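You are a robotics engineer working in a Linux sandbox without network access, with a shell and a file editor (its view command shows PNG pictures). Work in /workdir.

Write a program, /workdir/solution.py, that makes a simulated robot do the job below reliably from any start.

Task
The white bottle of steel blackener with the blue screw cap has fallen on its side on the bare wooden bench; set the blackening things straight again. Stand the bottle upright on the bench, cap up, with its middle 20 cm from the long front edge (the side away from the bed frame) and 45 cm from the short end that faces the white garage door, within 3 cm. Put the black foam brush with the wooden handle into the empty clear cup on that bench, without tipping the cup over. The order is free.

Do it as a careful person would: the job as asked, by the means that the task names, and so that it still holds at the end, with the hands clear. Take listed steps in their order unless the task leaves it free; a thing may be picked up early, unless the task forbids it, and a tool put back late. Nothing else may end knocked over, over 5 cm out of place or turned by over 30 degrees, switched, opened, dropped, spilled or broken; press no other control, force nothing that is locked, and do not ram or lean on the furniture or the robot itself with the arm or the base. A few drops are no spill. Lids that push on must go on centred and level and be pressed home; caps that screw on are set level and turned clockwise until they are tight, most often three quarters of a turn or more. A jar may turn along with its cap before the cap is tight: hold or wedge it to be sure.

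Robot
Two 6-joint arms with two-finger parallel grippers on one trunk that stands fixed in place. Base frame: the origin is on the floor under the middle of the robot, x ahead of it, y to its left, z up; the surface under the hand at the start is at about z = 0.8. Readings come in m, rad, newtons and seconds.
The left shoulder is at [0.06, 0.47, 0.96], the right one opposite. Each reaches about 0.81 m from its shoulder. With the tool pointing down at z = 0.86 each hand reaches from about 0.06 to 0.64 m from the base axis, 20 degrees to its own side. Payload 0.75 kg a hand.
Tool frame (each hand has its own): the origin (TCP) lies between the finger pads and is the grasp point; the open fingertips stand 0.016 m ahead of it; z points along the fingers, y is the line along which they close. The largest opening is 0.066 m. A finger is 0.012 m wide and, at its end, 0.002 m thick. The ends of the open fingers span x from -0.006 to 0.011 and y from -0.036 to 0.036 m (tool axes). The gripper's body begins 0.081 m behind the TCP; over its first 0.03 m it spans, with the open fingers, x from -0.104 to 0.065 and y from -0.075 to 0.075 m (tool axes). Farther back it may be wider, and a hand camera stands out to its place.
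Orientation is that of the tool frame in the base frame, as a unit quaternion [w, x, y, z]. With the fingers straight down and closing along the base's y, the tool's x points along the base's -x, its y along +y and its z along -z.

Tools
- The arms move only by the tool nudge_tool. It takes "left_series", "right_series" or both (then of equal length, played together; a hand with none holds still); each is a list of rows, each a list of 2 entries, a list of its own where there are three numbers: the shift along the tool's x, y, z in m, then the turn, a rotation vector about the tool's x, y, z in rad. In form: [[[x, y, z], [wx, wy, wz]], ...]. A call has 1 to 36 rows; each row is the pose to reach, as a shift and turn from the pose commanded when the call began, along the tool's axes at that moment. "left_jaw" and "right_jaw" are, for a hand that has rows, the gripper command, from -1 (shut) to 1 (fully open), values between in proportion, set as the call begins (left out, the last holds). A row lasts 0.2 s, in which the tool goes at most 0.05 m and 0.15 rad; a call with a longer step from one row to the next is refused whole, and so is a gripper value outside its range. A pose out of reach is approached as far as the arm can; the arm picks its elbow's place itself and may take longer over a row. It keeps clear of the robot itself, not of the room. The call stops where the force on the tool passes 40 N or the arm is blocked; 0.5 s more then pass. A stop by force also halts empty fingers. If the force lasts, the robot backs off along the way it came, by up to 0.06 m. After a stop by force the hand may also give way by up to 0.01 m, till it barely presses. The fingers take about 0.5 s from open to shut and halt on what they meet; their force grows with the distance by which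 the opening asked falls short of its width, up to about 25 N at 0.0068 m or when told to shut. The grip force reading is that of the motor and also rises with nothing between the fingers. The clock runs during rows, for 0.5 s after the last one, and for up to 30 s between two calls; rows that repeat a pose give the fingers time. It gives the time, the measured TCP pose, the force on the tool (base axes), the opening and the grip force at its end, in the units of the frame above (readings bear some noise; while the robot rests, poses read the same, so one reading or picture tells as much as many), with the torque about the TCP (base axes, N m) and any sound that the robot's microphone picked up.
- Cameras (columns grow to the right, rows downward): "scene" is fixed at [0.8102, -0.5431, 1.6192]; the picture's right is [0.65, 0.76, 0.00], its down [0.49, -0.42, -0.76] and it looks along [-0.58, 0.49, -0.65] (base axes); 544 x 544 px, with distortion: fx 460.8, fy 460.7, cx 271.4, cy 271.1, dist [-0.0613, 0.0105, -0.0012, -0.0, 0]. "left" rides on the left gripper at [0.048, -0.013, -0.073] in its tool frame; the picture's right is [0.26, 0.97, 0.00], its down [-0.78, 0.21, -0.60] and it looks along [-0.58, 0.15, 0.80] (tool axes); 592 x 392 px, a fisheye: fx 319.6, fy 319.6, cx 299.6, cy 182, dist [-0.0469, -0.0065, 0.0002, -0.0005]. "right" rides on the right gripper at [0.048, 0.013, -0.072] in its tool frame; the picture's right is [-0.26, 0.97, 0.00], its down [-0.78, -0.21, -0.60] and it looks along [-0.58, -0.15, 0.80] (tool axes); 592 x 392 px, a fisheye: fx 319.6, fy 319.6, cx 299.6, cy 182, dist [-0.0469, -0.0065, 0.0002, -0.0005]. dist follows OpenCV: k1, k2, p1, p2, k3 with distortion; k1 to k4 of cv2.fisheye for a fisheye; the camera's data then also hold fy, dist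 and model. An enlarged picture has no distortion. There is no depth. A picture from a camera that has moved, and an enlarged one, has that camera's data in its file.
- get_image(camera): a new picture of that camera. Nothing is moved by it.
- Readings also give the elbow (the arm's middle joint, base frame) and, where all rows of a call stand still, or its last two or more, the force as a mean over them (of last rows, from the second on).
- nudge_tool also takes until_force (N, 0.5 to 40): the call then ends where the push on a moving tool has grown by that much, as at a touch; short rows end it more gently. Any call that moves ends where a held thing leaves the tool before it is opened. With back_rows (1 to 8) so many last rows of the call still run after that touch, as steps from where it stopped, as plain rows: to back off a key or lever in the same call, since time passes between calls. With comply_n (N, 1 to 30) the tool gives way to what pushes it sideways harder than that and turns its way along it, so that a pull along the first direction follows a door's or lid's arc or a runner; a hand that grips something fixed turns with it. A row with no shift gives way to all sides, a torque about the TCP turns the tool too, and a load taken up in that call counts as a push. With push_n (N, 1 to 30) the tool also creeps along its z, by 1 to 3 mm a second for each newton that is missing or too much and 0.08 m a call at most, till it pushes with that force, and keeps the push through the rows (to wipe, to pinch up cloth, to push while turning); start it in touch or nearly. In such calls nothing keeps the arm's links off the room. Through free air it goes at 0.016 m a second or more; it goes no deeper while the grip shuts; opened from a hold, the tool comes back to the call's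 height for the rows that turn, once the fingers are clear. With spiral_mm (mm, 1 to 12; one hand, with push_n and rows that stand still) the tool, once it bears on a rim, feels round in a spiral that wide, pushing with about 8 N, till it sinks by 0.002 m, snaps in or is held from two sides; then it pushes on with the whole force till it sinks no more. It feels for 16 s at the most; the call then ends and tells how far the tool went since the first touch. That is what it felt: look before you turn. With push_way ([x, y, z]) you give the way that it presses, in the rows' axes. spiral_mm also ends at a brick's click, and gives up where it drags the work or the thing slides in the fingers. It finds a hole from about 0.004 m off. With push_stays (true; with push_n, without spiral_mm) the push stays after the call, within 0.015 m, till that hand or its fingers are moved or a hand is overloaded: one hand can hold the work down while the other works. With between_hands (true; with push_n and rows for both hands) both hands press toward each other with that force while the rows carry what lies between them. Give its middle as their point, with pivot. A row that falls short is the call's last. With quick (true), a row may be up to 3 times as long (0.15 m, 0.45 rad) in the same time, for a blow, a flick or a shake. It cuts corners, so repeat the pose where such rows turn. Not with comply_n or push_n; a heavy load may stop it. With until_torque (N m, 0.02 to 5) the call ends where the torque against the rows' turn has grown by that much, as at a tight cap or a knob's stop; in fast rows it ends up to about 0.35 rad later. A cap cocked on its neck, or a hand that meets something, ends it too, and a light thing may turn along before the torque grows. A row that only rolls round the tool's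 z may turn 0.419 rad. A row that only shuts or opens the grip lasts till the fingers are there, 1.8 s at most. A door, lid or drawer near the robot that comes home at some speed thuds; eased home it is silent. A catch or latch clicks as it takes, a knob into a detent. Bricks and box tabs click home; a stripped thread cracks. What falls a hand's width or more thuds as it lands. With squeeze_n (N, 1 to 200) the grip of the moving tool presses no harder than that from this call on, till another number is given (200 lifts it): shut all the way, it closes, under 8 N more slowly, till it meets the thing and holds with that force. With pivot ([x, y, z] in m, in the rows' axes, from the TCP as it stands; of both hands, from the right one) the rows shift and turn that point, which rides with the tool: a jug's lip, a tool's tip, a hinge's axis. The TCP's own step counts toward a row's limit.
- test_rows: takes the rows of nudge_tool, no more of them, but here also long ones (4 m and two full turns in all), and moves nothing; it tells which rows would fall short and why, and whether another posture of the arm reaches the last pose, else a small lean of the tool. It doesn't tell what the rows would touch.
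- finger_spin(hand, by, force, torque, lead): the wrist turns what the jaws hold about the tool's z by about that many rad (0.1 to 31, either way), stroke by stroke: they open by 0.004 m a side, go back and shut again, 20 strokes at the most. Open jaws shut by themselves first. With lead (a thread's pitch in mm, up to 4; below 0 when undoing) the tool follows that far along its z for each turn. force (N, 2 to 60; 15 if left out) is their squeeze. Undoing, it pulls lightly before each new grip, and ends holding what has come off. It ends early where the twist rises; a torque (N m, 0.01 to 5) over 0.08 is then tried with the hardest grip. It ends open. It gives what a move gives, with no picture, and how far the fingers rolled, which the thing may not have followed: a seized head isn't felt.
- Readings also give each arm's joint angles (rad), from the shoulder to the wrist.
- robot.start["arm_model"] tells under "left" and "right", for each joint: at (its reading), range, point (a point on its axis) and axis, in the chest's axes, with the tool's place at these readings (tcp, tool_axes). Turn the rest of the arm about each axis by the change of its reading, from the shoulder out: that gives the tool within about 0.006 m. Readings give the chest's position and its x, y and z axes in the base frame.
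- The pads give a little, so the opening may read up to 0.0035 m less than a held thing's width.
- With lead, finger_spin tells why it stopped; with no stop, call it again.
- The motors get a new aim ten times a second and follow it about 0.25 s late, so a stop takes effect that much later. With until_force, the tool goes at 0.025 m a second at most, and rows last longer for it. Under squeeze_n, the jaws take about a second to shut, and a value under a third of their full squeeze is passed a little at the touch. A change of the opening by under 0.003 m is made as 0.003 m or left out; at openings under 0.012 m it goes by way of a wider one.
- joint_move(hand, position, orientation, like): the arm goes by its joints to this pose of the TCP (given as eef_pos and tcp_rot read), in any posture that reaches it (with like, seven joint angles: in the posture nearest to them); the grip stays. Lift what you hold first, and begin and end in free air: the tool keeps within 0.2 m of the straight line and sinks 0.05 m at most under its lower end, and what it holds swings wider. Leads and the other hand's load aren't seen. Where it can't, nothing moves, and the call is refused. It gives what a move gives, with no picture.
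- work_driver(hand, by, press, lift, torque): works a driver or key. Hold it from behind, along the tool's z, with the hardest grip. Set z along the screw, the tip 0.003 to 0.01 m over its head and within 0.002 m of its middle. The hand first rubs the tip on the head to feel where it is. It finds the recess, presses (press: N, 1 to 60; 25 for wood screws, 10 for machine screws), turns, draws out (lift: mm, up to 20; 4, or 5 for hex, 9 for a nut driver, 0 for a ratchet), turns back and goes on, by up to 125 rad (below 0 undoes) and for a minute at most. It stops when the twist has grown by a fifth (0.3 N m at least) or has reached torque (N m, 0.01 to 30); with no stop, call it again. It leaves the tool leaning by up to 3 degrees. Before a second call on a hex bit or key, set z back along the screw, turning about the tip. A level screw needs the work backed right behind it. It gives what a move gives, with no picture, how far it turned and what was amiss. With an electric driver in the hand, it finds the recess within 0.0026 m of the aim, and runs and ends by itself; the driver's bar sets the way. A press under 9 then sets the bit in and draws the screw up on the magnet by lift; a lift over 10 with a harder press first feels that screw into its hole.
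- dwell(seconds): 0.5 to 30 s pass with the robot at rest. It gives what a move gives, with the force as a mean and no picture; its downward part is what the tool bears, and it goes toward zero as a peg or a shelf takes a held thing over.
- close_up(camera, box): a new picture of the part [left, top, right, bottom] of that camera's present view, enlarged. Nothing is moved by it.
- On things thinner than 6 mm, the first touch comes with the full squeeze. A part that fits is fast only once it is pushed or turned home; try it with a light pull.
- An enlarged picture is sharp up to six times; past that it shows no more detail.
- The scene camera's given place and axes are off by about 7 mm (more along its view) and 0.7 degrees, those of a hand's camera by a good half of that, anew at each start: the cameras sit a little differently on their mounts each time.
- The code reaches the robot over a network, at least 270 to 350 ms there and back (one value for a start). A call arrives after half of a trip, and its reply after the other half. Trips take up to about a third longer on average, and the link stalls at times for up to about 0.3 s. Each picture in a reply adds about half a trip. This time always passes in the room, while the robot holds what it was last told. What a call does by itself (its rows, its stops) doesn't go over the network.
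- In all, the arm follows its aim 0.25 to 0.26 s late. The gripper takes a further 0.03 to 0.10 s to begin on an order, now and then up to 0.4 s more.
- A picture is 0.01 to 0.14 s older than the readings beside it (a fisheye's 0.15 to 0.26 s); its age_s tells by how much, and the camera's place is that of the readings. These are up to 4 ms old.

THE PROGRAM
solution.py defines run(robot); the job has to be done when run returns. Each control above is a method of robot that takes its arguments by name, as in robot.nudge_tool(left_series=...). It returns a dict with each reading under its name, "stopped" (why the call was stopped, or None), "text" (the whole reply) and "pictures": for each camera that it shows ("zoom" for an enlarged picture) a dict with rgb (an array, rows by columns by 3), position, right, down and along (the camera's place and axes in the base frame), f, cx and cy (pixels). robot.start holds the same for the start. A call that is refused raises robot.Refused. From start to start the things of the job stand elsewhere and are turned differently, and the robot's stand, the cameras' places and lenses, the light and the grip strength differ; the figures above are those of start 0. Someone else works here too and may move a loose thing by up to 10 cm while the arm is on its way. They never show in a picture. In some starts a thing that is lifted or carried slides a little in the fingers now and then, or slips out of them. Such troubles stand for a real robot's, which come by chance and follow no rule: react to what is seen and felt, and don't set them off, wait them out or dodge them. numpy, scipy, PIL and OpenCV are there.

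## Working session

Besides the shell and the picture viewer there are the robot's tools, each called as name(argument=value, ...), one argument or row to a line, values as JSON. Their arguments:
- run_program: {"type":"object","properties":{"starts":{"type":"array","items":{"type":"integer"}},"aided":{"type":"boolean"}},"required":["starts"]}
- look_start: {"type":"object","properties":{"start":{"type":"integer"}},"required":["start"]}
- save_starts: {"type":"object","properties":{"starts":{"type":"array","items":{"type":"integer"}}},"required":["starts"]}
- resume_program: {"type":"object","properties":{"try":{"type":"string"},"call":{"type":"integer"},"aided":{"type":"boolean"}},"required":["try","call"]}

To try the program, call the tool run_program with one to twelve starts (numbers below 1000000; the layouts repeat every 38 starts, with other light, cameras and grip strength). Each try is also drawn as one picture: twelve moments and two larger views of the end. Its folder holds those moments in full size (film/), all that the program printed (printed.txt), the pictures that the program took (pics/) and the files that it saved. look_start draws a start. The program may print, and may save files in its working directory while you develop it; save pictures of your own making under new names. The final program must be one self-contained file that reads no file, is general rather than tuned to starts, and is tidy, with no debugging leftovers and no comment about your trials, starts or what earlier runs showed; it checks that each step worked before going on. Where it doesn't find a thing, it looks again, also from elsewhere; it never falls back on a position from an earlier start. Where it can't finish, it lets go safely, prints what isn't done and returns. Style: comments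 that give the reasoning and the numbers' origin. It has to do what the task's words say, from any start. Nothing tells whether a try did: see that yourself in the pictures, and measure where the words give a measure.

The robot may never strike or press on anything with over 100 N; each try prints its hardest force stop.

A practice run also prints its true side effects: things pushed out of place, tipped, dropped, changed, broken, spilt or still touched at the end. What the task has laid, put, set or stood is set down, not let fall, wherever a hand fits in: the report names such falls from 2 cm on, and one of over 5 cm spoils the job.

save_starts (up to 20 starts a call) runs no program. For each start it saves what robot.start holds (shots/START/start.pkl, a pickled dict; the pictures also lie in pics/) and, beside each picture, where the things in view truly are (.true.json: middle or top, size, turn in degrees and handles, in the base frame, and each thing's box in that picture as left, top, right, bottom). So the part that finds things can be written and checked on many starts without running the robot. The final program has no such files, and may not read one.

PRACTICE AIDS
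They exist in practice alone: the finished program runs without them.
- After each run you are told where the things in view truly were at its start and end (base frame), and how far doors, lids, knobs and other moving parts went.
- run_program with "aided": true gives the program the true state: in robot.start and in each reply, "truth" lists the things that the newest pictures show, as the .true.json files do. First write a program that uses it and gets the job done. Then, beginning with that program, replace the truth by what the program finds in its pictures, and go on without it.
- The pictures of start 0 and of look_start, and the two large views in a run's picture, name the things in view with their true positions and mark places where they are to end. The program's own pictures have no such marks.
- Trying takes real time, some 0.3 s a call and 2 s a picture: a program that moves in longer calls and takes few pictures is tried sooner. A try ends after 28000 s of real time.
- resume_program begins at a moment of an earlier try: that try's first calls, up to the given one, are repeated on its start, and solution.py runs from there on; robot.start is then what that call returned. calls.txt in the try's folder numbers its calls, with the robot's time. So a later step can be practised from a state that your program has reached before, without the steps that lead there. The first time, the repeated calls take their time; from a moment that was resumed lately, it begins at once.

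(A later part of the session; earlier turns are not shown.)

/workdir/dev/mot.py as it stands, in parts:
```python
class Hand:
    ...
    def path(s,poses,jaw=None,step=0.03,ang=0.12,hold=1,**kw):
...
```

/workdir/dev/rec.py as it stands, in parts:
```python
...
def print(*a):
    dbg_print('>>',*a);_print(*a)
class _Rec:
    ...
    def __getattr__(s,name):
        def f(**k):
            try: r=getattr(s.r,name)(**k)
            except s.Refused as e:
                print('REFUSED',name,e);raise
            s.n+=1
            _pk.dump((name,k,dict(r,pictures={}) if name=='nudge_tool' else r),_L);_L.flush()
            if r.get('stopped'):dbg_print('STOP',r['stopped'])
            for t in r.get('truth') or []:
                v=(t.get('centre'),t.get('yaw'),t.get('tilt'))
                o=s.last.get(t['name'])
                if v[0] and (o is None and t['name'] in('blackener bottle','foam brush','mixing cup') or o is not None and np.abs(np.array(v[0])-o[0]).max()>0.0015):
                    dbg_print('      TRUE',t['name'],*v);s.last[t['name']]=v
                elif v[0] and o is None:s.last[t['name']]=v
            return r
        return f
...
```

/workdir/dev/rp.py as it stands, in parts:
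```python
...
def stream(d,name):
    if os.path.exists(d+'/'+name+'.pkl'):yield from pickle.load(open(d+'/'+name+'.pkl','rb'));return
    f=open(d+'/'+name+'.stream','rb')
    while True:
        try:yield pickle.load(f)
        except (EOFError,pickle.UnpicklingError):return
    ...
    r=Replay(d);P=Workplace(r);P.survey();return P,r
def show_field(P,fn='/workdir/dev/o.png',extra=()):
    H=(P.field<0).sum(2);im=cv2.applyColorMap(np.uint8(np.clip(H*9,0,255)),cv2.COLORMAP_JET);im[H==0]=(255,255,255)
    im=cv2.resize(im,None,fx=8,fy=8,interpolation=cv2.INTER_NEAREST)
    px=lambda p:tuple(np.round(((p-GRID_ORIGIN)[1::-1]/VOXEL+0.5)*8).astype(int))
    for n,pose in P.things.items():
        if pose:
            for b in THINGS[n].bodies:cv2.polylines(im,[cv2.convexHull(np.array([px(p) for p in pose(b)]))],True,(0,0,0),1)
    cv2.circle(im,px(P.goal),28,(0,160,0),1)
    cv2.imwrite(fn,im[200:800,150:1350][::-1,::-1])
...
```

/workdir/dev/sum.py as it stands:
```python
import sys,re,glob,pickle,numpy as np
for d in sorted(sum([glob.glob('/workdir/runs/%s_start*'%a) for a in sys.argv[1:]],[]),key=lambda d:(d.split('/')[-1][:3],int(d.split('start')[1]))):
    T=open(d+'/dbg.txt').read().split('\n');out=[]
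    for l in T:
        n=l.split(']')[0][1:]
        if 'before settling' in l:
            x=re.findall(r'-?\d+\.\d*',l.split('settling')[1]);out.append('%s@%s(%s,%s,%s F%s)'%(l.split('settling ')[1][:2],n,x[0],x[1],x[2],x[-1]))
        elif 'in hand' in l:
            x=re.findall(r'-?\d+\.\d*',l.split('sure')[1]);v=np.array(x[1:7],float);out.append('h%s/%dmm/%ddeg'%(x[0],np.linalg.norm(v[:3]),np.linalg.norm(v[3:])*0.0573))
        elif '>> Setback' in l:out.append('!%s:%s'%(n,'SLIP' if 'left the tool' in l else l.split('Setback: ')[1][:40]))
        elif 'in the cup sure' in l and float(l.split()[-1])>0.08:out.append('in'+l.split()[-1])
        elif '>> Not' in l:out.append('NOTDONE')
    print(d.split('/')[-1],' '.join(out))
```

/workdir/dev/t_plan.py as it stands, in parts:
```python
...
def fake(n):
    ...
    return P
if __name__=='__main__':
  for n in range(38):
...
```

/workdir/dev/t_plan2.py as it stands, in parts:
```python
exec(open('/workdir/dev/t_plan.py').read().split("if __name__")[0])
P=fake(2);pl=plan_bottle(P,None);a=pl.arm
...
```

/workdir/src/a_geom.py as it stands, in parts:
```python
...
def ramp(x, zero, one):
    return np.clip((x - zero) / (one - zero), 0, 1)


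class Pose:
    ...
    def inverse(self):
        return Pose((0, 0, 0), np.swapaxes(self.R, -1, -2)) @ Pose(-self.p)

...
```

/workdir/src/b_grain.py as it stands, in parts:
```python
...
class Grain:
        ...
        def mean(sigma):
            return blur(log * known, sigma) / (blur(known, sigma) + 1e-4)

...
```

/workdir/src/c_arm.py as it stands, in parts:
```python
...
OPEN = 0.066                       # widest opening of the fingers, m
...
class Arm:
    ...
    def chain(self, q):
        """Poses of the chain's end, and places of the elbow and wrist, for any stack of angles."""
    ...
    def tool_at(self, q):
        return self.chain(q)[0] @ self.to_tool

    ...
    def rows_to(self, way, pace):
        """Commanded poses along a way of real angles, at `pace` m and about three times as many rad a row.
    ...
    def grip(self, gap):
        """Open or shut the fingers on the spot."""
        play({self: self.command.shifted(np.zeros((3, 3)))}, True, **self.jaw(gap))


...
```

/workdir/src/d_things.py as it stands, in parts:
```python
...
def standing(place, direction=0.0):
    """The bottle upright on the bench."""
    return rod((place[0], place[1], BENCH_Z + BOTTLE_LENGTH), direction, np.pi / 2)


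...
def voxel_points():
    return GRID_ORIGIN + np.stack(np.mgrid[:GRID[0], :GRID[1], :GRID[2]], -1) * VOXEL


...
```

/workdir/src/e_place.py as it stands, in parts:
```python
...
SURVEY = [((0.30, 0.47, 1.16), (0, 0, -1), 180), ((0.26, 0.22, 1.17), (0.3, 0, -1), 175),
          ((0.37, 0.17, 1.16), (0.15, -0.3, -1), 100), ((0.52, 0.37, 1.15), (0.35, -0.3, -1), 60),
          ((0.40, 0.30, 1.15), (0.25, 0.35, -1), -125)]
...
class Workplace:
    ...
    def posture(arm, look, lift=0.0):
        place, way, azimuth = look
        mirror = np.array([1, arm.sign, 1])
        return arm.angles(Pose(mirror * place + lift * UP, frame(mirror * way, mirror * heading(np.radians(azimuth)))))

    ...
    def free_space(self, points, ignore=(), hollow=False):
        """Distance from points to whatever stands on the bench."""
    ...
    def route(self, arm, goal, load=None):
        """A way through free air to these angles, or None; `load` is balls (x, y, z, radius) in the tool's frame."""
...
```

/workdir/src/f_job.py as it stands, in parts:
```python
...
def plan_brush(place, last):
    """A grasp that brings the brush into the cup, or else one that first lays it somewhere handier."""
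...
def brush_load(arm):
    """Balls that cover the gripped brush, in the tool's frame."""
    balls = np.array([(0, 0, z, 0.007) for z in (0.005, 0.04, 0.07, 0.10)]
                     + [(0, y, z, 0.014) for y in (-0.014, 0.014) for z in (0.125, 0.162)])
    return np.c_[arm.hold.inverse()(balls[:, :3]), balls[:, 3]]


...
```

```bash
cd /workdir; python dev/sum.py 015; grep -h maxrss runs/015_*/dbg.txt; grep -v " fix " runs/015_start18/dbg.txt | sed -n '25,200p' | cut -c1-200
```

```text
015_start7 bo@44(-0.2,-0.8,-0.2 F5.1) h0.39/2mm/11deg h0.42/9mm/3deg h0.40/6mm/2deg br@93(0.7,-0.7,1.5 F8.7) br@128(0.1,0.3,1.9 F10.1) h0.65/5mm/6deg h0.56/8mm/2deg in0.63 in0.21
015_start9 bo@44(-0.5,0.2,0.5 F4.8) !46:SLIP bo@77(0.9,-1.1,-1.4 F4.8) h0.48/7mm/1deg h0.50/1mm/0deg in0.32 br@135(-0.9,0.1,0. F4.2) h0.78/4mm/1deg in0.64 in0.65
015_start13 bo@43(-0.4,0.8,0.4 F6.1) !45:SLIP bo@76(0.3,0.3,-0.5 F4.8) h0.53/2mm/5deg h0.53/5mm/1deg br@122(-0.3,0.6,0.8 F5.7) br@157(1.1,1.3,5.3 F4.5) h0.45/5mm/9deg h0.51/4mm/1deg in0.59 in0.64
015_start16 bo@44(0.2,-0.,0.7 F4.2) h0.29/1mm/2deg br@88(1.4,1.,2.7 F5.4) !91:SLIP br@120(0.2,0.5,-0.2 F5.4) br@153(0.9,-0.4,2.9 F7.9) !157:SLIP br@186(1.3,0.2,1.9 F11.6) h0.82/3mm/5deg h0.85/2mm/1deg in0.71 in0.61
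015_start17 bo@44(-0.4,0.6,0.3 F4.5) h0.34/3mm/2deg h0.37/13mm/2deg h0.32/11mm/1deg h0.37/11mm/2deg br@102(2.,2.8,2.6 F7.2) br@138(0.3,-1.2,1.6 F11.8) h0.72/4mm/2deg in0.78 in0.69
015_start18 bo@43(-0.6,0.6,-0.5 F3.9) h0.55/4mm/1deg h0.61/1mm/1deg br@86(0.4,1.,2.5 F5.5) br@121(0.8,-0.6,1.4 F11.7) !124:SLIP in0.10 br@154(0.2,-1.1,1.5 F10.4) !157:SLIP !191:no grasp of the brush is in reach !243:the brush was not found NOTDONE
[192] maxrss MB 486 cpu 94.014274
[222] maxrss MB 502 cpu 107.450406
[174] maxrss MB 494 cpu 86.59602
[245] maxrss MB 488 cpu 127.137372
[167] maxrss MB 482 cpu 81.905469
[169] maxrss MB 496 cpu 88.07174
[17]       TRUE hammer-in insert [0.68, -0.29, 0.819] -70.0 0
[17]       TRUE hammer-in insert [0.67, -0.37, 0.819] -102.0 0
[17]       TRUE hammer-in insert [0.74, 0.08, 0.991] -90.0 0
[18]       TRUE hammer-in insert [0.68, -0.29, 0.819] -70.0 0
[18]       TRUE hammer-in insert [0.67, -0.37, 0.819] -102.0 0
[18]       TRUE hammer-in insert [0.74, 0.08, 0.991] -90.0 0
[18]    bottle sure 0.69 (array([0.575, 0.247, 0.835]), array([ 0., -1.,  0.]))
[18]    brush sure 0.90 (array([ 0.633, -0.108,  0.808]), array([-1.  ,  0.04,  0.  ]))
[18]    cup sure 0.96 (array([ 0.56 , -0.226,  0.8  ]), array([0., 0., 1.]))
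[18] goal [0.556 0.301 0.8  ]
[19]       TRUE steel centre leg [0.74, 0.08, 0.9] -90.0 0
[19]       TRUE hammer-in insert [0.67, -0.37, 0.819] -102.0 0
[19]       TRUE hammer-in insert [0.68, -0.29, 0.819] -70.0 0
[20]       TRUE steel centre leg [0.565, 0.005, 0.9] -90.0 0
[20]       TRUE hammer-in insert [0.74, 0.08, 0.991] -90.0 0
[20]       TRUE steel centre leg [0.74, 0.08, 0.9] -90.0 0
[21]       TRUE steel centre leg [0.565, 0.005, 0.9] -90.0 0
[21]       TRUE steel centre leg [0.74, 0.08, 0.9] -90.0 0
[22]       TRUE steel centre leg [0.565, 0.005, 0.9] -90.0 0
[22]       TRUE steel centre leg [0.74, 0.08, 0.9] -90.0 0
[23]       TRUE steel centre leg [0.565, 0.005, 0.9] -90.0 0
[23]       TRUE steel centre leg [0.74, 0.08, 0.9] -90.0 0
[23]    bottle sure 0.81 (array([0.575, 0.246, 0.835]), array([ 0., -1.,  0.]))
[23]    bottle off [ 0.019 -0.055  0.035]
[23]    plan bottle 3.56 left 30.0 False -30.0 1
[24]       TRUE steel centre leg [0.565, 0.005, 0.9] -90.0 0
[24]       TRUE steel centre leg [0.74, 0.08, 0.9] -90.0 0
[25]       TRUE steel centre leg [0.565, 0.005, 0.9] -90.0 0
[26]       TRUE steel centre leg [0.74, 0.08, 0.9] -90.0 0
[26]       TRUE steel centre leg [0.565, 0.005, 0.9] -90.0 0
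[27]       TRUE steel centre leg [0.74, 0.08, 0.9] -90.0 0
[27]       TRUE steel centre leg [0.565, 0.005, 0.9] -90.0 0
[27]    bottle sure 0.60 (array([0.575, 0.247, 0.835]), array([ 0., -1.,  0.]))
[27]    plan bottle 2.92 left 30.0 False -30.0 1
[28]       TRUE steel centre leg [0.74, 0.08, 0.9] -90.0 0
[28]       TRUE steel centre leg [0.565, 0.005, 0.9] -90.0 0
[29]       TRUE steel centre leg [0.74, 0.08, 0.9] -90.0 0
[29]       TRUE steel centre leg [0.565, 0.005, 0.9] -90.0 0
[30]       TRUE steel centre leg [0.74, 0.08, 0.9] -90.0 0
[30]       TRUE steel centre leg [0.565, 0.005, 0.9] -90.0 0
[30]    bottle sure 0.50 (array([0.575, 0.246, 0.835]), array([-0., -1.,  0.]))
[30]    plan bottle 2.93 left 30.0 False -30.0 1
[31]       TRUE steel centre leg [0.74, 0.08, 0.9] -90.0 0
[31]       TRUE steel centre leg [0.565, 0.005, 0.9] -90.0 0
[32]       TRUE steel centre leg [0.74, 0.08, 0.9] -90.0 0
[32]       TRUE steel centre leg [0.565, 0.005, 0.9] -90.0 0
[33]       TRUE steel centre leg [0.74, 0.08, 0.9] -90.0 0
[33]       TRUE steel centre leg [0.565, 0.005, 0.9] -90.0 0
[34]       TRUE steel centre leg [0.74, 0.08, 0.9] -90.0 0
[34]       TRUE steel centre leg [0.565, 0.005, 0.9] -90.0 0
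[34]    bottle sure 0.51 (array([0.575, 0.246, 0.835]), array([-0., -1.,  0.]))
[35]       TRUE steel centre leg [0.74, 0.08, 0.9] -90.0 0
[35]       TRUE steel centre leg [0.565, 0.005, 0.9] -90.0 0
[36]       TRUE steel centre leg [0.74, 0.08, 0.9] -90.0 0
[36]       TRUE steel centre leg [0.565, 0.005, 0.9] -90.0 0
[37]       TRUE steel centre leg [0.74, 0.08, 0.9] -90.0 0
[37]       TRUE steel centre leg [0.565, 0.005, 0.9] -90.0 0
[37]    bottle sure 0.53 (array([0.575, 0.247, 0.835]), array([-0., -1.,  0.]))
[38]       TRUE steel centre leg [0.74, 0.08, 0.9] -90.0 0
[38]       TRUE steel centre leg [0.565, 0.005, 0.9] -90.0 0
[39]       TRUE steel centre leg [0.74, 0.08, 0.9] -90.0 0
[39]       TRUE steel centre leg [0.565, 0.005, 0.9] -90.0 0
[40]       TRUE steel centre leg [0.74, 0.08, 0.9] -90.0 0
[40]       TRUE steel centre leg [0.565, 0.005, 0.9] -90.0 0
[40]    bottle sure 0.54 (array([0.575, 0.248, 0.835]), array([-0., -1.,  0.]))
[41]       TRUE steel centre leg [0.74, 0.08, 0.9] -90.0 0
[41]       TRUE steel centre leg [0.565, 0.005, 0.9] -90.0 0
[42]       TRUE steel centre leg [0.74, 0.08, 0.9] -90.0 0
[42]       TRUE steel centre leg [0.565, 0.005, 0.9] -90.0 0
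[43]       TRUE steel centre leg [0.74, 0.08, 0.9] -90.0 0
[43]       TRUE steel centre leg [0.565, 0.005, 0.9] -90.0 0
[43]    bottle sure 0.53 (array([0.576, 0.247, 0.835]), array([-0.01, -1.  ,  0.  ]))
[43]    before settling bottle [-0.6  0.6 -0.5 -3.6  7.7  1.9] [-19.9, 5.2, 3.9]
[43]    at grasp [-0.6  0.6 -0.5 -3.6  7.7  1.9]
[44]       TRUE bottle cap [0.575, 0.246, 0.835] 0.0 90
[44]       TRUE steel centre leg [0.74, 0.08, 0.9] -90.0 0
[44]       TRUE steel centre leg [0.565, 0.005, 0.9] -90.0 0
[44]    gap 0.0304
[45]       TRUE blackener bottle [0.55, 0.299, 0.886] -108.0 3
[45]       TRUE bottle cap [0.555, 0.3, 0.965] -108.0 3
[45]       TRUE steel centre leg [0.74, 0.08, 0.9] -90.0 0
[45]       TRUE steel centre leg [0.565, 0.005, 0.9] -90.0 0
[46]       TRUE steel centre leg [0.74, 0.08, 0.9] -90.0 0
[46]       TRUE steel centre leg [0.565, 0.005, 0.9] -90.0 0
[47]       TRUE steel centre leg [0.74, 0.08, 0.9] -90.0 0
[47]       TRUE steel centre leg [0.565, 0.005, 0.9] -90.0 0
[48]       TRUE steel centre leg [0.74, 0.08, 0.9] -90.0 0
[48]       TRUE steel centre leg [0.565, 0.005, 0.9] -90.0 0
[48]    in hand sure 0.55 [  2.   0.   4. -12.  17.  -0.] [0.554 0.299 0.918] [-0.053 -0.005 -0.999]
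[49]       TRUE blackener bottle [0.552, 0.301, 0.895] -108.0 1
[49]       TRUE bottle cap [0.553, 0.301, 0.974] -108.0 1
[49]       TRUE steel centre leg [0.74, 0.08, 0.9] -90.0 0
[49]       TRUE steel centre leg [0.565, 0.005, 0.9] -90.0 0
[50]       TRUE steel centre leg [0.74, 0.08, 0.9] -90.0 0
[50]       TRUE steel centre leg [0.565, 0.005, 0.9] -90.0 0
[51]       TRUE steel centre leg [0.74, 0.08, 0.9] -90.0 0
[51]       TRUE steel centre leg [0.565, 0.005, 0.9] -90.0 0
[52]       TRUE steel centre leg [0.74, 0.08, 0.9] -90.0 0
[52]       TRUE steel centre leg [0.565, 0.005, 0.9] -90.0 0
[52]    in hand sure 0.61 [  1.   1.   1. -10.  11.  26.] [0.555 0.301 0.928] [-0.015 -0.006 -1.   ]
[53]       TRUE blackener bottle [0.553, 0.3, 0.89] -108.0 1
[53]       TRUE bottle cap [0.553, 0.301, 0.969] -108.0 1
[53]       TRUE steel centre leg [0.74, 0.08, 0.9] -90.0 0
[53]       TRUE steel centre leg [0.565, 0.005, 0.9] -90.0 0
[53]    down [ -0.3   0.2  11.3 -10.7 -16.9  -0.5]
[54]       TRUE blackener bottle [0.551, 0.295, 0.884] -108.0 0
[54]       TRUE bottle cap [0.551, 0.295, 0.963] -108.0 0
[54]       TRUE steel centre leg [0.74, 0.08, 0.9] -90.0 0
[54]       TRUE steel centre leg [0.565, 0.005, 0.9] -90.0 0
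[55]       TRUE steel centre leg [0.74, 0.08, 0.9] -90.0 0
[56]       TRUE steel centre leg [0.565, 0.005, 0.9] -90.0 0
[56]       TRUE steel centre leg [0.74, 0.08, 0.9] -90.0 0
[57]       TRUE steel centre leg [0.565, 0.005, 0.9] -90.0 0
[57]       TRUE steel centre leg [0.74, 0.08, 0.9] -90.0 0
[58]       TRUE steel centre leg [0.565, 0.005, 0.9] -90.0 0
[58]       TRUE steel centre leg [0.74, 0.08, 0.9] -90.0 0
[59]       TRUE steel centre leg [0.565, 0.005, 0.9] -90.0 0
[59]       TRUE steel centre leg [0.74, 0.08, 0.9] -90.0 0
[60]       TRUE steel centre leg [0.565, 0.005, 0.9] -90.0 0
[60]       TRUE steel centre leg [0.74, 0.08, 0.9] -90.0 0
[61]       TRUE steel centre leg [0.565, 0.005, 0.9] -90.0 0
[61]       TRUE steel centre leg [0.74, 0.08, 0.9] -90.0 0
[61]    bottle sure 0.62 (array([0.553, 0.294, 0.963]), array([ 0.,  0., -1.]))
[61]    bottle off [-0.003 -0.007  0.163]
[62]       TRUE steel centre leg [0.565, 0.005, 0.9] -90.0 0
[62]       TRUE steel centre leg [0.74, 0.08, 0.9] -90.0 0
[62]       TRUE hammer-in insert [0.68, -0.29, 0.819] -70.0 0
[62]       TRUE hammer-in insert [0.67, -0.37, 0.819] -102.0 0
[63]       TRUE steel centre leg [0.565, 0.005, 0.9] -90.0 0
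[63]       TRUE hammer-in insert [0.68, -0.29, 0.819] -70.0 0
[63]       TRUE hammer-in insert [0.67, -0.37, 0.819] -102.0 0
[63]       TRUE hammer-in insert [0.755, -0.33, 0.819] -115.0 0
[63]       TRUE hammer-in insert [0.68, -0.45, 0.819] -83.0 0
[63]       TRUE hammer-in insert [0.74, 0.08, 0.991] -90.0 0
[63]       TRUE hammer-in insert [0.76, -0.41, 0.819] -86.0 0
[63]       TRUE steel centre leg [0.74, 0.08, 0.9] -90.0 0
[63]       TRUE levelling foot [0.855, -0.201, 0.827] -90.0 180
[64]       TRUE steel centre leg [0.565, 0.005, 0.9] -90.0 0
[64]       TRUE hammer-in insert [0.68, -0.29, 0.819] -70.0 0
[64]       TRUE hammer-in insert [0.67, -0.37, 0.819] -102.0 0
[64]       TRUE hammer-in insert [0.755, -0.33, 0.819] -115.0 0
[64]       TRUE hammer-in insert [0.68, -0.45, 0.819] -83.0 0
[64]       TRUE hammer-in insert [0.74, 0.08, 0.991] -90.0 0
[64]       TRUE levelling foot [0.74, 0.08, 1.017] -90.0 0
[64]       TRUE hammer-in insert [0.76, -0.41, 0.819] -86.0 0
[64]       TRUE steel centre leg [0.74, 0.08, 0.9] -90.0 0
[64]       TRUE levelling foot [0.855, -0.201, 0.827] -90.0 180
[65]       TRUE steel centre leg [0.565, 0.005, 0.9] -90.0 0
[65]       TRUE hammer-in insert [0.68, -0.29, 0.819] -70.0 0
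[65]       TRUE hammer-in insert [0.67, -0.37, 0.819] -102.0 0
[65]       TRUE hammer-in insert [0.755, -0.33, 0.819] -115.0 0
[65]       TRUE hammer-in insert [0.68, -0.45, 0.819] -83.0 0
[65]       TRUE hammer-in insert [0.74, 0.08, 0.991] -90.0 0
[65]       TRUE levelling foot [0.74, 0.08, 1.017] -90.0 0
[65]       TRUE hammer-in insert [0.76, -0.41, 0.819] -86.0 0
[65]       TRUE steel centre leg [0.74, 0.08, 0.9] -90.0 0
[65]       TRUE levelling foot [0.855, -0.201, 0.827] -90.0 180
[66]       TRUE steel centre leg [0.565, 0.005, 0.9] -90.0 0
[66]       TRUE hammer-in insert [0.68, -0.29, 0.819] -70.0 0
[66]       TRUE hammer-in insert [0.67, -0.37, 0.819] -102.0 0
[66]       TRUE hammer-in insert [0.755, -0.33, 0.819] -115.0 0
[66]       TRUE hammer-in insert [0.68, -0.45, 0.819] -83.0 0
[66]       TRUE hammer-in insert [0.74, 0.08, 0.991] -90.0 0
[66]       TRUE levelling foot [0.74, 0.08, 1.017] -90.0 0
[66]       TRUE hammer-in insert [0.76, -0.41, 0.819] -86.0 0
[66]       TRUE steel centre leg [0.74, 0.08, 0.9] -90.0 0
[66]       TRUE levelling foot [0.855, -0.201, 0.827] -90.0 180
[66]    cup sure 0.93 (array([ 0.561, -0.227,  0.8  ]), array([0., 0., 1.]))
[66]    in the cup sure 0.00
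[66]    brush sure 0.82 (array([ 0.633, -0.111,  0.808]), array([-1.  ,  0.05,  0.  ]))
[66]    plan brush 3.64 SHIFT right -30.0 0.09 0.87 [ 0.564 -0.404] [-0.9  0.5]
[67]       TRUE steel centre leg [0.565, 0.005, 0.9] -90.0 0
[67]       TRUE hammer-in insert [0.68, -0.29, 0.819] -70.0 0
[67]       TRUE levelling foot [0.74, 0.08, 1.017] -90.0 0
[67]       TRUE hammer-in insert [0.74, 0.08, 0.991] -90.0 0
[67]       TRUE hammer-in insert [0.67, -0.37, 0.819] -102.0 0
```

View /workdir/runs/015_start18/film.png

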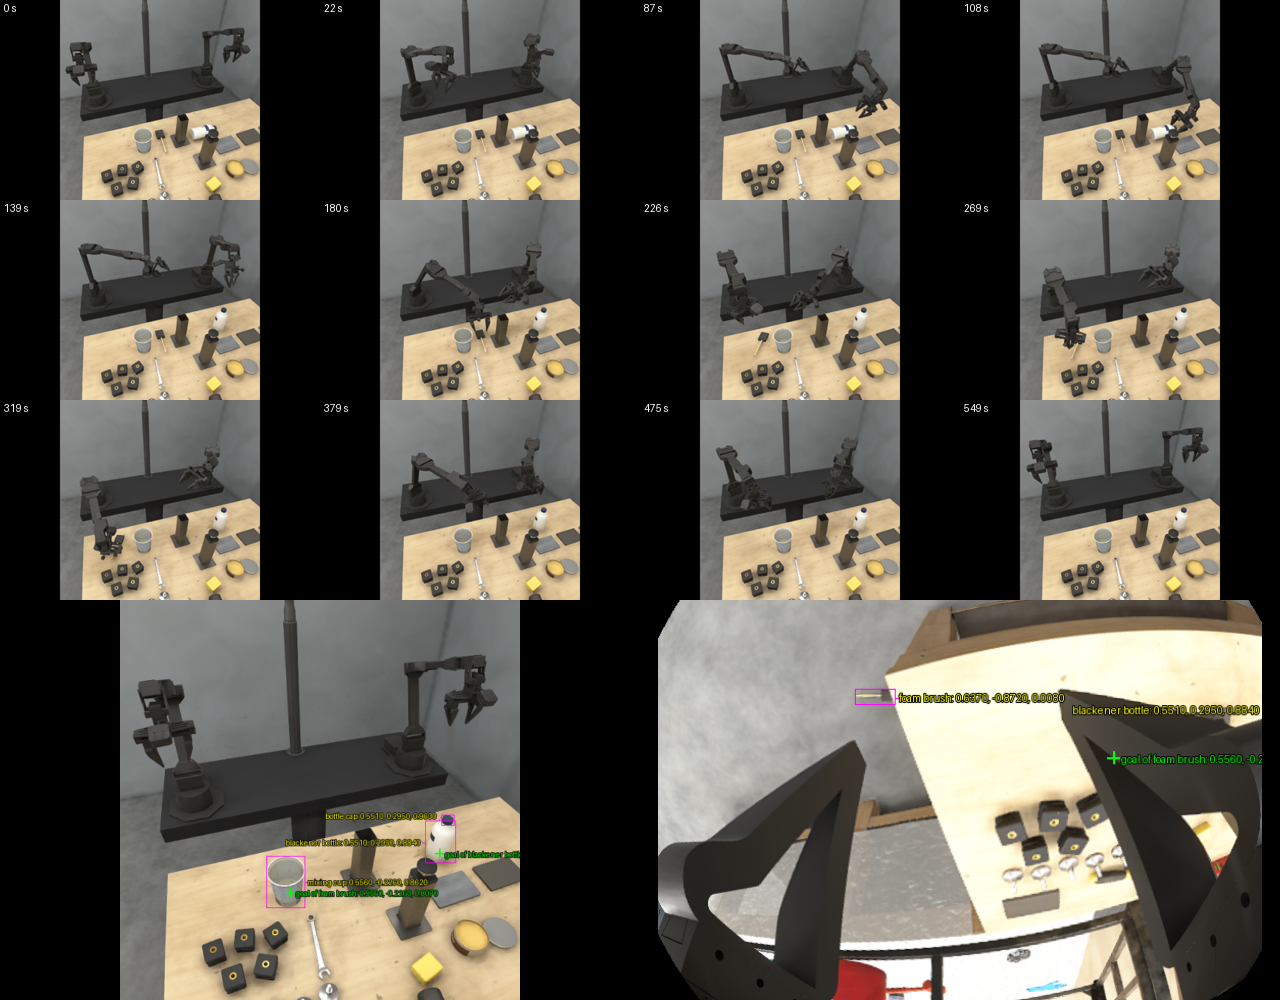

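```bash
cd /workdir && cat > dev/log.sh <<'EOF'
grep -v -E " fix |TRUE (hammer|steel|levell|bottle cap|bare|comb|dead|sand|wax|tin|lid)" /workdir/runs/$1/dbg.txt | awk -F'[][]' -v a=${2:-0} -v b=${3:-9999} '$2>=a && $2<=b' | sed 's/array//g' | cut -c1-190
EOF
sh dev/log.sh 015_start18 66 195; python - <<'EOF'
s=open('/workdir/dev/rec.py').read()
s=s.replace("""                if v[0] and (o is None and t['name'] in('blackener bottle','foam brush','mixing cup') or o is not None and np.abs(np.array(v[0])-o[0]).max()>0.0015):""","""                if t['name'] in('blackener bottle','foam brush','mixing cup') and (o is None or np.abs(np.array(v[0])-o[0]).max()>0.0015):""").replace("""                elif v[0] and o is None:s.last[t['name']]=v
""","")
open('/workdir/dev/rec.py','w').write(s)
EOF
```

```text
[66]    cup sure 0.93 (([ 0.561, -0.227,  0.8  ]), ([0., 0., 1.]))
[66]    in the cup sure 0.00
[66]    brush sure 0.82 (([ 0.633, -0.111,  0.808]), ([-1.  ,  0.05,  0.  ]))
[66]    plan brush 3.64 SHIFT right -30.0 0.09 0.87 [ 0.564 -0.404] [-0.9  0.5]
[70]    brush sure 0.58 (([ 0.633, -0.108,  0.808]), ([-1.  ,  0.03,  0.  ]))
[70]    plan brush 3.02 SHIFT right -30.0 0.09 0.85 [ 0.564 -0.404] [-0.9  0.5]
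[73]    brush sure 0.57 (([ 0.633, -0.108,  0.808]), ([-1.  ,  0.03,  0.  ]))
[73]    plan brush 3.02 SHIFT right -30.0 0.09 0.85 [ 0.564 -0.404] [-0.9  0.5]
[77]    brush sure 0.63 (([ 0.633, -0.112,  0.808]), ([-1.  ,  0.06,  0.  ]))
[80]    brush sure 0.63 (([ 0.633, -0.112,  0.808]), ([-1.  ,  0.06,  0.  ]))
[83]    brush sure 0.49 (([ 0.633, -0.112,  0.808]), ([-1.  ,  0.05,  0.  ]))
[86]    brush sure 0.35 (([ 0.633, -0.113,  0.808]), ([-1.  ,  0.06,  0.  ]))
[86]    before settling brush [ 0.4  1.   2.5 -1.3  3.6  0.4] [-17.4, -14.3, 5.5]
[86]    at grasp [ 0.4  1.   2.5 -1.3  3.6  0.4]
[87]    gap 0.0084
[88]       TRUE foam brush [0.538, -0.11, 0.851] 176.0 1
[89]       TRUE foam brush [0.485, -0.356, 0.873] 150.0 4
[90]       TRUE foam brush [0.483, -0.36, 0.829] 150.0 4
[91]       TRUE foam brush [0.481, -0.359, 0.822] 150.0 3
[92]       TRUE foam brush [0.484, -0.358, 0.808] 150.0 0
[101]    cup sure 0.68 (([ 0.561, -0.226,  0.8  ]), ([0., 0., 1.]))
[101]    in the cup sure 0.01
[101]    brush sure 0.79 (([ 0.564, -0.405,  0.808]), ([-0.86,  0.51,  0.  ]))
[101]    plan brush 0.92 right 15.0 True (1, 14) 0.03
[105]    brush sure 0.75 (([ 0.564, -0.406,  0.808]), ([-0.86,  0.51,  0.  ]))
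[105]    plan brush 0.32 right 15.0 True (1, 14) 0.03
[108]    brush sure 0.38 (([ 0.564, -0.405,  0.808]), ([-0.86,  0.51,  0.  ]))
[108]    plan brush 0.32 right 15.0 True (1, 14) 0.03
[112]    brush sure 0.49 (([ 0.565, -0.406,  0.808]), ([-0.86,  0.51,  0.  ]))
[115]    brush sure 0.62 (([ 0.564, -0.405,  0.808]), ([-0.86,  0.51,  0.  ]))
[118]    brush sure 0.62 (([ 0.564, -0.405,  0.808]), ([-0.86,  0.51,  0.  ]))
[121]    brush sure 0.37 (([ 0.564, -0.405,  0.808]), ([-0.86,  0.51,  0.  ]))
[121]    before settling brush [ 0.8 -0.6  1.4  3.8 -5.7 -0.9] [13.5, -1.0, 11.7]
[121]    at grasp [ 0.8 -0.6  1.4  3.8 -5.7 -0.9]
[122]       TRUE foam brush [0.482, -0.361, 0.808] 149.0 0
[122]    gap 0.0084
[123]       TRUE foam brush [0.478, -0.359, 0.846] 149.0 7
[124] STOP stopped in row 5 (right hand): the held thing left the tool; the commanded pose is now the measured one
[124]       TRUE foam brush [0.499, -0.384, 0.808] 155.0 0
[124] >> Setback: the robot stopped: stopped in row 5 (right hand): the held thing left the tool; the commanded pose is now the measured one
[134]    cup sure 0.85 (([ 0.56 , -0.226,  0.8  ]), ([0., 0., 1.]))
[134]    in the cup sure 0.10
[134]    brush sure 0.84 (([ 0.583, -0.424,  0.808]), ([-0.9 ,  0.43,  0.  ]))
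[134]    plan brush 1.04 right 15.0 True (1, 14) 0.15
[138]    brush sure 0.74 (([ 0.583, -0.424,  0.808]), ([-0.9 ,  0.43,  0.  ]))
[138]    plan brush 0.43 right 15.0 True (1, 14) 0.14
[141]    brush sure 0.33 (([ 0.584, -0.424,  0.808]), ([-0.9 ,  0.44,  0.  ]))
[141]    plan brush 0.43 right 15.0 True (1, 14) 0.14
[145]    brush sure 0.32 (([ 0.586, -0.418,  0.808]), ([-0.92,  0.4 ,  0.  ]))
[148]    brush sure 0.56 (([ 0.583, -0.423,  0.808]), ([-0.9 ,  0.43,  0.  ]))
[151]    brush sure 0.54 (([ 0.584, -0.424,  0.808]), ([-0.9 ,  0.44,  0.  ]))
[154]    brush sure 0.30 (([ 0.584, -0.425,  0.808]), ([-0.9 ,  0.44,  0.  ]))
[154]    before settling brush [ 0.2 -1.1  1.5 -0.3  2.1  0.2] [4.2, -1.0, 10.4]
[154]    at grasp [ 0.2 -1.1  1.5 -0.3  2.1  0.2]
[155]    gap 0.0084
[156]       TRUE foam brush [0.494, -0.385, 0.856] 154.0 1
[157] STOP stopped in row 13 (right hand): the held thing left the tool; the commanded pose is now the measured one
[157]       TRUE foam brush [0.637, -0.872, 0.008] 73.0 0
[157] >> Setback: the robot stopped: stopped in row 13 (right hand): the held thing left the tool; the commanded pose is now the measured one
[165]    cup sure 0.57 (([ 0.56 , -0.226,  0.8  ]), ([0., 0., 1.]))
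[165]    in the cup sure 0.00
[165]    brush sure 0.14 (([ 0.737, -0.312,  0.808]), ([-0.26, -0.97,  0.  ]))
[170]    cup sure 0.97 (([ 0.56 , -0.226,  0.8  ]), ([0., 0., 1.]))
[170]    in the cup sure 0.00
[170]    brush sure 0.11 (([ 0.697, -0.012,  0.808]), ([-1.  , -0.04,  0.  ]))
[175]    cup sure 0.90 (([ 0.561, -0.226,  0.8  ]), ([0., 0., 1.]))
[175]    in the cup sure 0.00
[175]    brush sure 0.15 (([ 0.744, -0.192,  0.808]), ([-0.56, -0.83,  0.  ]))
[180]    cup sure 0.41 (([ 0.56 , -0.227,  0.8  ]), ([0., 0., 1.]))
[180]    in the cup sure 0.00
[180]    brush sure 0.08 (([0.387, 0.241, 0.808]), ([ 0.1, -1. ,  0. ]))
[186]    cup sure 0.06 (([0.742, 0.545, 0.8  ]), ([0., 0., 1.]))
[186]    brush sure 0.12 (([0.612, 0.596, 0.808]), ([0.29, 0.96, 0.  ]))
[191]    cup sure 0.92 (([ 0.56 , -0.226,  0.8  ]), ([0., 0., 1.]))
[191]    in the cup sure 0.01
[191]    brush sure 0.39 (([ 0.913, -0.541,  0.808]), ([-1.  ,  0.08,  0.  ]))
[191] >> Setback: no grasp of the brush is in reach
[195]    cup sure 0.23 (([ 0.564, -0.228,  0.8  ]), ([0., 0., 1.]))
[195]    brush sure 0.31 (([ 0.915, -0.542,  0.808]), ([-1.  ,  0.05,  0.  ]))
```

```bash
cd /workdir && cat > dev/slips.py <<'EOF'
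exec(open('/workdir/dev/rp.py').read())
import glob
for d in sorted(sum([glob.glob('/workdir/runs/%s_start*'%a) for a in sys.argv[1:]],[])):
    if not any(os.path.exists(d+'/log'+e) for e in('.pkl','.stream')):continue
    L=[(n,k,{a:b for a,b in r.items() if a!='pictures'}) for n,k,r in stream(d,'log')]
    for i,(n,k,r) in enumerate(L):
        if r.get('stopped'):
            side='left' if 'left hand' in r['stopped'] else 'right'
            g=max(j for j in range(i) if L[j][1].get(side+'_jaw')==-1)
            nm='blackener bottle' if L[g][2][side+'_finger_gap']>0.02 else 'foam brush'
            def tr(js):
                for j in js:
                    for t in L[j][2].get('truth') or []:
                        if t['name']==nm:return t['centre'],t['yaw'],t['tilt']
            print(d.split('/')[-1],i,nm[:4],r['stopped'][11:17],'dt %.1f'%(r['t']-L[g][2]['t']),'grip at',L[g][2][side+'_eef_pos'],'stop at',r[side+'_eef_pos'],'gap',r[side+'_finger_gap'],'\n      from',tr(range(g,0,-1)),'lands',tr(range(i+1,len(L))),[l for l in r['text'].split('\n') if 'sound' in l.lower() or 'thud' in l])
EOF
python dev/slips.py 012 013 014 015
```

```text
013_start3 47 blac row 8  dt 2.9 grip at [0.5191, 0.2388, 0.8394] stop at [0.5158, 0.2526, 0.8786] gap 0.0 
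      from ([0.522, 0.165, 0.835], 1.0, 90) lands ([0.516, 0.172, 0.835], -1.0, 90) []
013_start3 79 blac row 26 dt 6.4 grip at [0.5152, 0.2455, 0.8392] stop at [0.5075, 0.2959, 0.9885] gap 0.0 
      from ([0.516, 0.172, 0.835], -1.0, 90) lands ([0.503, 0.28, 0.884], -93.0, 0) []
014_start10 48 blac row 17 dt 4.9 grip at [0.5333, 0.1986, 0.8425] stop at [0.5073, 0.222, 0.9456] gap 0.0 
      from ([0.525, 0.115, 0.835], 1.0, 90) lands ([0.506, 0.185, 0.835], -12.0, 90) ['heard: thud']
014_start13 121 foam row 6  dt 2.8 grip at [0.3699, -0.0273, 0.8161] stop at [0.368, -0.0255, 0.8628] gap 0.0 
      from ([0.374, -0.086, 0.808], -89.0, 0) lands ([0.372, -0.076, 0.808], -89.0, 0) []
014_start13 153 foam row 6  dt 2.5 grip at [0.3657, -0.0173, 0.8161] stop at [0.3632, -0.0184, 0.8621] gap 0.0 
      from ([0.37, -0.076, 0.808], -89.0, 0) lands ([0.366, -0.076, 0.808], -86.0, 0) []
014_start3 46 blac row 26 dt 6.4 grip at [0.52, 0.2394, 0.8382] stop at [0.5123, 0.293, 0.9868] gap 0.0 
      from ([0.523, 0.166, 0.835], 1.0, 90) lands ([0.505, 0.268, 0.884], -90.0, 0) []
014_start3 139 foam row 5  dt 2.4 grip at [0.4138, 0.018, 0.8123] stop at [0.4109, 0.0226, 0.8641] gap 0.0 
      from ([0.406, 0.022, 0.808], 124.0, 0) lands ([0.404, 0.024, 0.808], 124.0, 0) []
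014_start3 170 foam row 5  dt 2.5 grip at [0.4127, 0.0196, 0.8132] stop at [0.4109, 0.0244, 0.8654] gap 0.0 
      from ([0.405, 0.024, 0.808], 125.0, 0) lands ([0.41, 0.02, 0.808], 124.0, 0) []
014_start8 98 foam row 4  dt 5.1 grip at [0.3341, -0.1592, 0.8183] stop at [0.3707, -0.2359, 0.9365] gap 0.0 
      from ([0.327, -0.232, 0.808], -95.0, 0) lands ([0.336, -0.23, 0.808], -98.0, 0) []
015_start13 45 blac row 20 dt 5.4 grip at [0.5343, 0.2543, 0.8451] stop at [0.5051, 0.2803, 0.9666] gap 0.0 
      from ([0.524, 0.166, 0.835], 0.0, 90) lands ([0.511, 0.284, 0.835], -9.0, 90) []
015_start16 91 foam row 6  dt 2.5 grip at [0.3768, 0.0286, 0.8161] stop at [0.3745, 0.0275, 0.8647] gap 0.0 
      from ([0.37, 0.019, 0.808], -129.0, 0) lands ([0.373, 0.026, 0.808], -129.0, 0) []
015_start16 157 foam row 6  dt 4.9 grip at [0.3751, 0.0291, 0.8229] stop at [0.4224, -0.0962, 0.9241] gap 0.0 
      from ([0.374, 0.082, 0.808], 90.0, 0) lands ([0.409, -0.016, 0.808], 96.0, 0) []
015_start18 124 foam row 5  dt 4.3 grip at [0.5324, -0.3917, 0.821] stop at [0.5605, -0.4132, 0.9043] gap 0.0 
      from ([0.482, -0.361, 0.808], 149.0, 0) lands ([0.499, -0.384, 0.808], 155.0, 0) []
015_start18 157 foam row 13 dt 6.2 grip at [0.5498, -0.4103, 0.8207] stop at [0.6542, -0.5911, 1.0022] gap 0.0 
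      from ([0.498, -0.385, 0.808], 154.0, 0) lands ([0.637, -0.872, 0.008], 73.0, 0) ['heard: thud, thud']
015_start9 46 blac row 8  dt 2.8 grip at [0.5323, 0.151, 0.8462] stop at [0.522, 0.1551, 0.8931] gap 0.0 
      from ([0.524, 0.066, 0.835], 0.0, 90) lands ([0.514, 0.072, 0.835], -3.0, 90) []
```

```bash
cd /workdir && cat > dev/t_carry.py <<'EOF'
exec(open('/workdir/dev/t_plan.py').read().split("if __name__")[0])
import io,contextlib
def setq(arm,q):arm.read=arm.command=arm.chain(q)[0]
def measure(P,arm,way,grip):
    rows=arm.rows_to(way,0.03);L=rows@grip.inverse();c=L((0,0,0.11));x,y,z=P.edges.inverse()(c).T
    m=np.min([x,0.8-x,-y,1.32+y],0);sc=0.03+0.4*z
    off=ramp(m,sc,-0.03)**2;below=P.free_space(np.c_[c[:,:2],0*x+0.81],['brush']);on=ramp(below,0.02+0.25*z,0)
    return len(x),off.sum(),on.sum(),z.mean(),c
tot=[];im=np.full((5*260,8*300,3),255,np.uint8)
for n in range(38):
    P=fake(n);P.things['bottle']=standing(P.goal);o=[];S=np.zeros(3);t=time.time();cs=[];b0=P.things['brush']
    for k in range(3):
        for a in P.arms:setq(a,P.posture(a,SURVEY[0]))
        f=io.StringIO()
        with contextlib.redirect_stdout(f):pl=plan_brush(P,None)
        arm=pl.arm;setq(arm,pl.outward[-1]);arm.hold=pl.grip;arm.gap=0.009;P.things['brush']=None
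        way=P.route(arm,pl.onward[0],brush_load(arm))
        if way is None:o.append('NOWAY');break
        r=measure(P,arm,way,pl.grip);S+=r[:3];cs.append(r[4]);o.append('%s%s rows %d off %.1f on %.1f z %.2f'%((arm.side[0],'F' if pl.final else 'S')+r[:4]))
        P.things['brush']=arm.tool_at(pl.onward[-1])@pl.grip.inverse();arm.hold=None;arm.gap=OPEN
        if pl.final:break
    tot.append(S);print(n,' | '.join(o),'t%.1f'%(time.time()-t),flush=True)
    px=lambda p:np.round((np.c_[0.3-p[:,1],0.9-p[:,0]])*300+((n%8)*300,(n//8)*260)).astype(np.int32)
    g=voxel_points()[:,:,0][P.field[:,:,0]<0];g=g[(g[:,1]<0.3)&(g[:,1]>-0.68)&(g[:,0]>0.2)&(g[:,0]<0.9)]
    for u in px(g):cv2.circle(im,tuple(u),2,(180,180,180),-1)
    cv2.polylines(im,[px(P.edges([(0,-0.45,0),(0,-1.32,0),(0.55,-1.32,0)]))],False,(0,0,0),1)
    cv2.circle(im,tuple(px(P.things['cup'].p[None])[0]),15,(0,150,0),1);cv2.polylines(im,[px(b0([(0,0,0),(0,0,0.175)]))],False,(0,100,200),2);cv2.circle(im,tuple(px(b0([(0,0,0.15)]))[0]),5,(0,0,0),-1)
    for c in cs:
        for u,z in zip(px(c),c[:,2]):cv2.circle(im,tuple(u),2,(int(255*ramp(z,1.1,0.85)),0,int(255*ramp(z,0.85,1.1))),-1)
    cv2.putText(im,str(n),((n%8)*300+5,(n//8)*260+20),0,0.7,(0,0,0),2)
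print('mean rows, off, on',np.mean(tot,0));cv2.imwrite('dev/o.png',cv2.resize(im,None,fx=0.75,fy=0.75,interpolation=cv2.INTER_AREA))
EOF
python dev/t_carry.py
```

```text
0 rF rows 21 off 0.0 on 15.4 z 0.21 t0.7
1 lF rows 28 off 0.7 on 5.8 z 0.19 t0.9
2 rF rows 26 off 0.2 on 11.8 z 0.21 t0.7
3 rS rows 5 off 0.0 on 0.0 z 0.06 | rF rows 19 off 0.0 on 5.6 z 0.17 t1.4
4 rS rows 21 off 0.0 on 5.2 z 0.15 | rF rows 18 off 0.0 on 5.9 z 0.15 t1.4
5 rF rows 23 off 0.0 on 9.5 z 0.18 t0.8
6 rF rows 27 off 0.0 on 18.5 z 0.25 t1.0
7 rS rows 2 off 0.0 on 0.0 z 0.07 | rF rows 22 off 0.0 on 6.2 z 0.20 t2.0
8 rF rows 26 off 0.0 on 10.2 z 0.23 t0.9
9 rF rows 26 off 0.1 on 15.0 z 0.22 t0.6
10 rF rows 24 off 0.0 on 12.2 z 0.17 t0.7
11 rS rows 21 off 0.0 on 6.4 z 0.14 | rF rows 28 off 0.0 on 10.1 z 0.15 t1.4
12 rF rows 21 off 0.0 on 7.7 z 0.20 t0.7
13 rS rows 13 off 0.0 on 1.0 z 0.13 | rF rows 22 off 0.0 on 15.9 z 0.20 t1.2
14 rF rows 20 off 0.0 on 13.4 z 0.22 t0.6
15 rF rows 27 off 0.2 on 19.8 z 0.27 t0.6
16 lS rows 24 off 0.1 on 0.0 z 0.09 | rF rows 23 off 0.0 on 5.4 z 0.17 t1.3
17 rS rows 4 off 0.0 on 0.0 z 0.07 | rF rows 20 off 0.0 on 6.1 z 0.15 t1.2
18 rS rows 15 off 0.0 on 0.6 z 0.13 | rF rows 20 off 0.0 on 3.8 z 0.15 t1.4
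19 rF rows 20 off 0.0 on 8.7 z 0.19 t0.7
20 rF rows 22 off 0.0 on 16.4 z 0.19 t0.8
21 rF rows 40 off 3.6 on 4.1 z 0.14 t0.8
22 lF rows 26 off 0.0 on 14.5 z 0.21 t0.8
23 rF rows 20 off 0.1 on 4.7 z 0.19 t0.7
24 rF rows 23 off 0.0 on 7.0 z 0.16 t0.7
25 rF rows 34 off 0.0 on 12.3 z 0.18 t0.6
26 rF rows 21 off 0.0 on 5.1 z 0.19 t0.8
27 rS rows 12 off 0.0 on 1.3 z 0.12 | rF rows 29 off 0.0 on 14.0 z 0.18 t1.5
28 rF rows 19 off 0.0 on 11.8 z 0.21 t0.7
29 rS rows 10 off 0.0 on 0.0 z 0.08 | rF rows 18 off 0.0 on 3.9 z 0.15 t1.4
30 rF rows 23 off 0.0 on 15.1 z 0.20 t0.7
31 rF rows 17 off 0.0 on 7.4 z 0.17 t0.7
32 rF rows 33 off 0.0 on 18.2 z 0.15 t0.7
33 rF rows 24 off 0.0 on 13.0 z 0.19 t0.7
34 rS rows 19 off 0.0 on 0.3 z 0.13 | rF rows 27 off 0.0 on 9.1 z 0.15 t1.8
35 rF rows 17 off 0.0 on 7.0 z 0.17 t0.7
36 lF rows 28 off 0.0 on 7.7 z 0.17 t0.7
37 rF rows 19 off 0.1 on 7.0 z 0.19 t0.7
mean rows, off, on [27.553  0.139 10.53 ]
```

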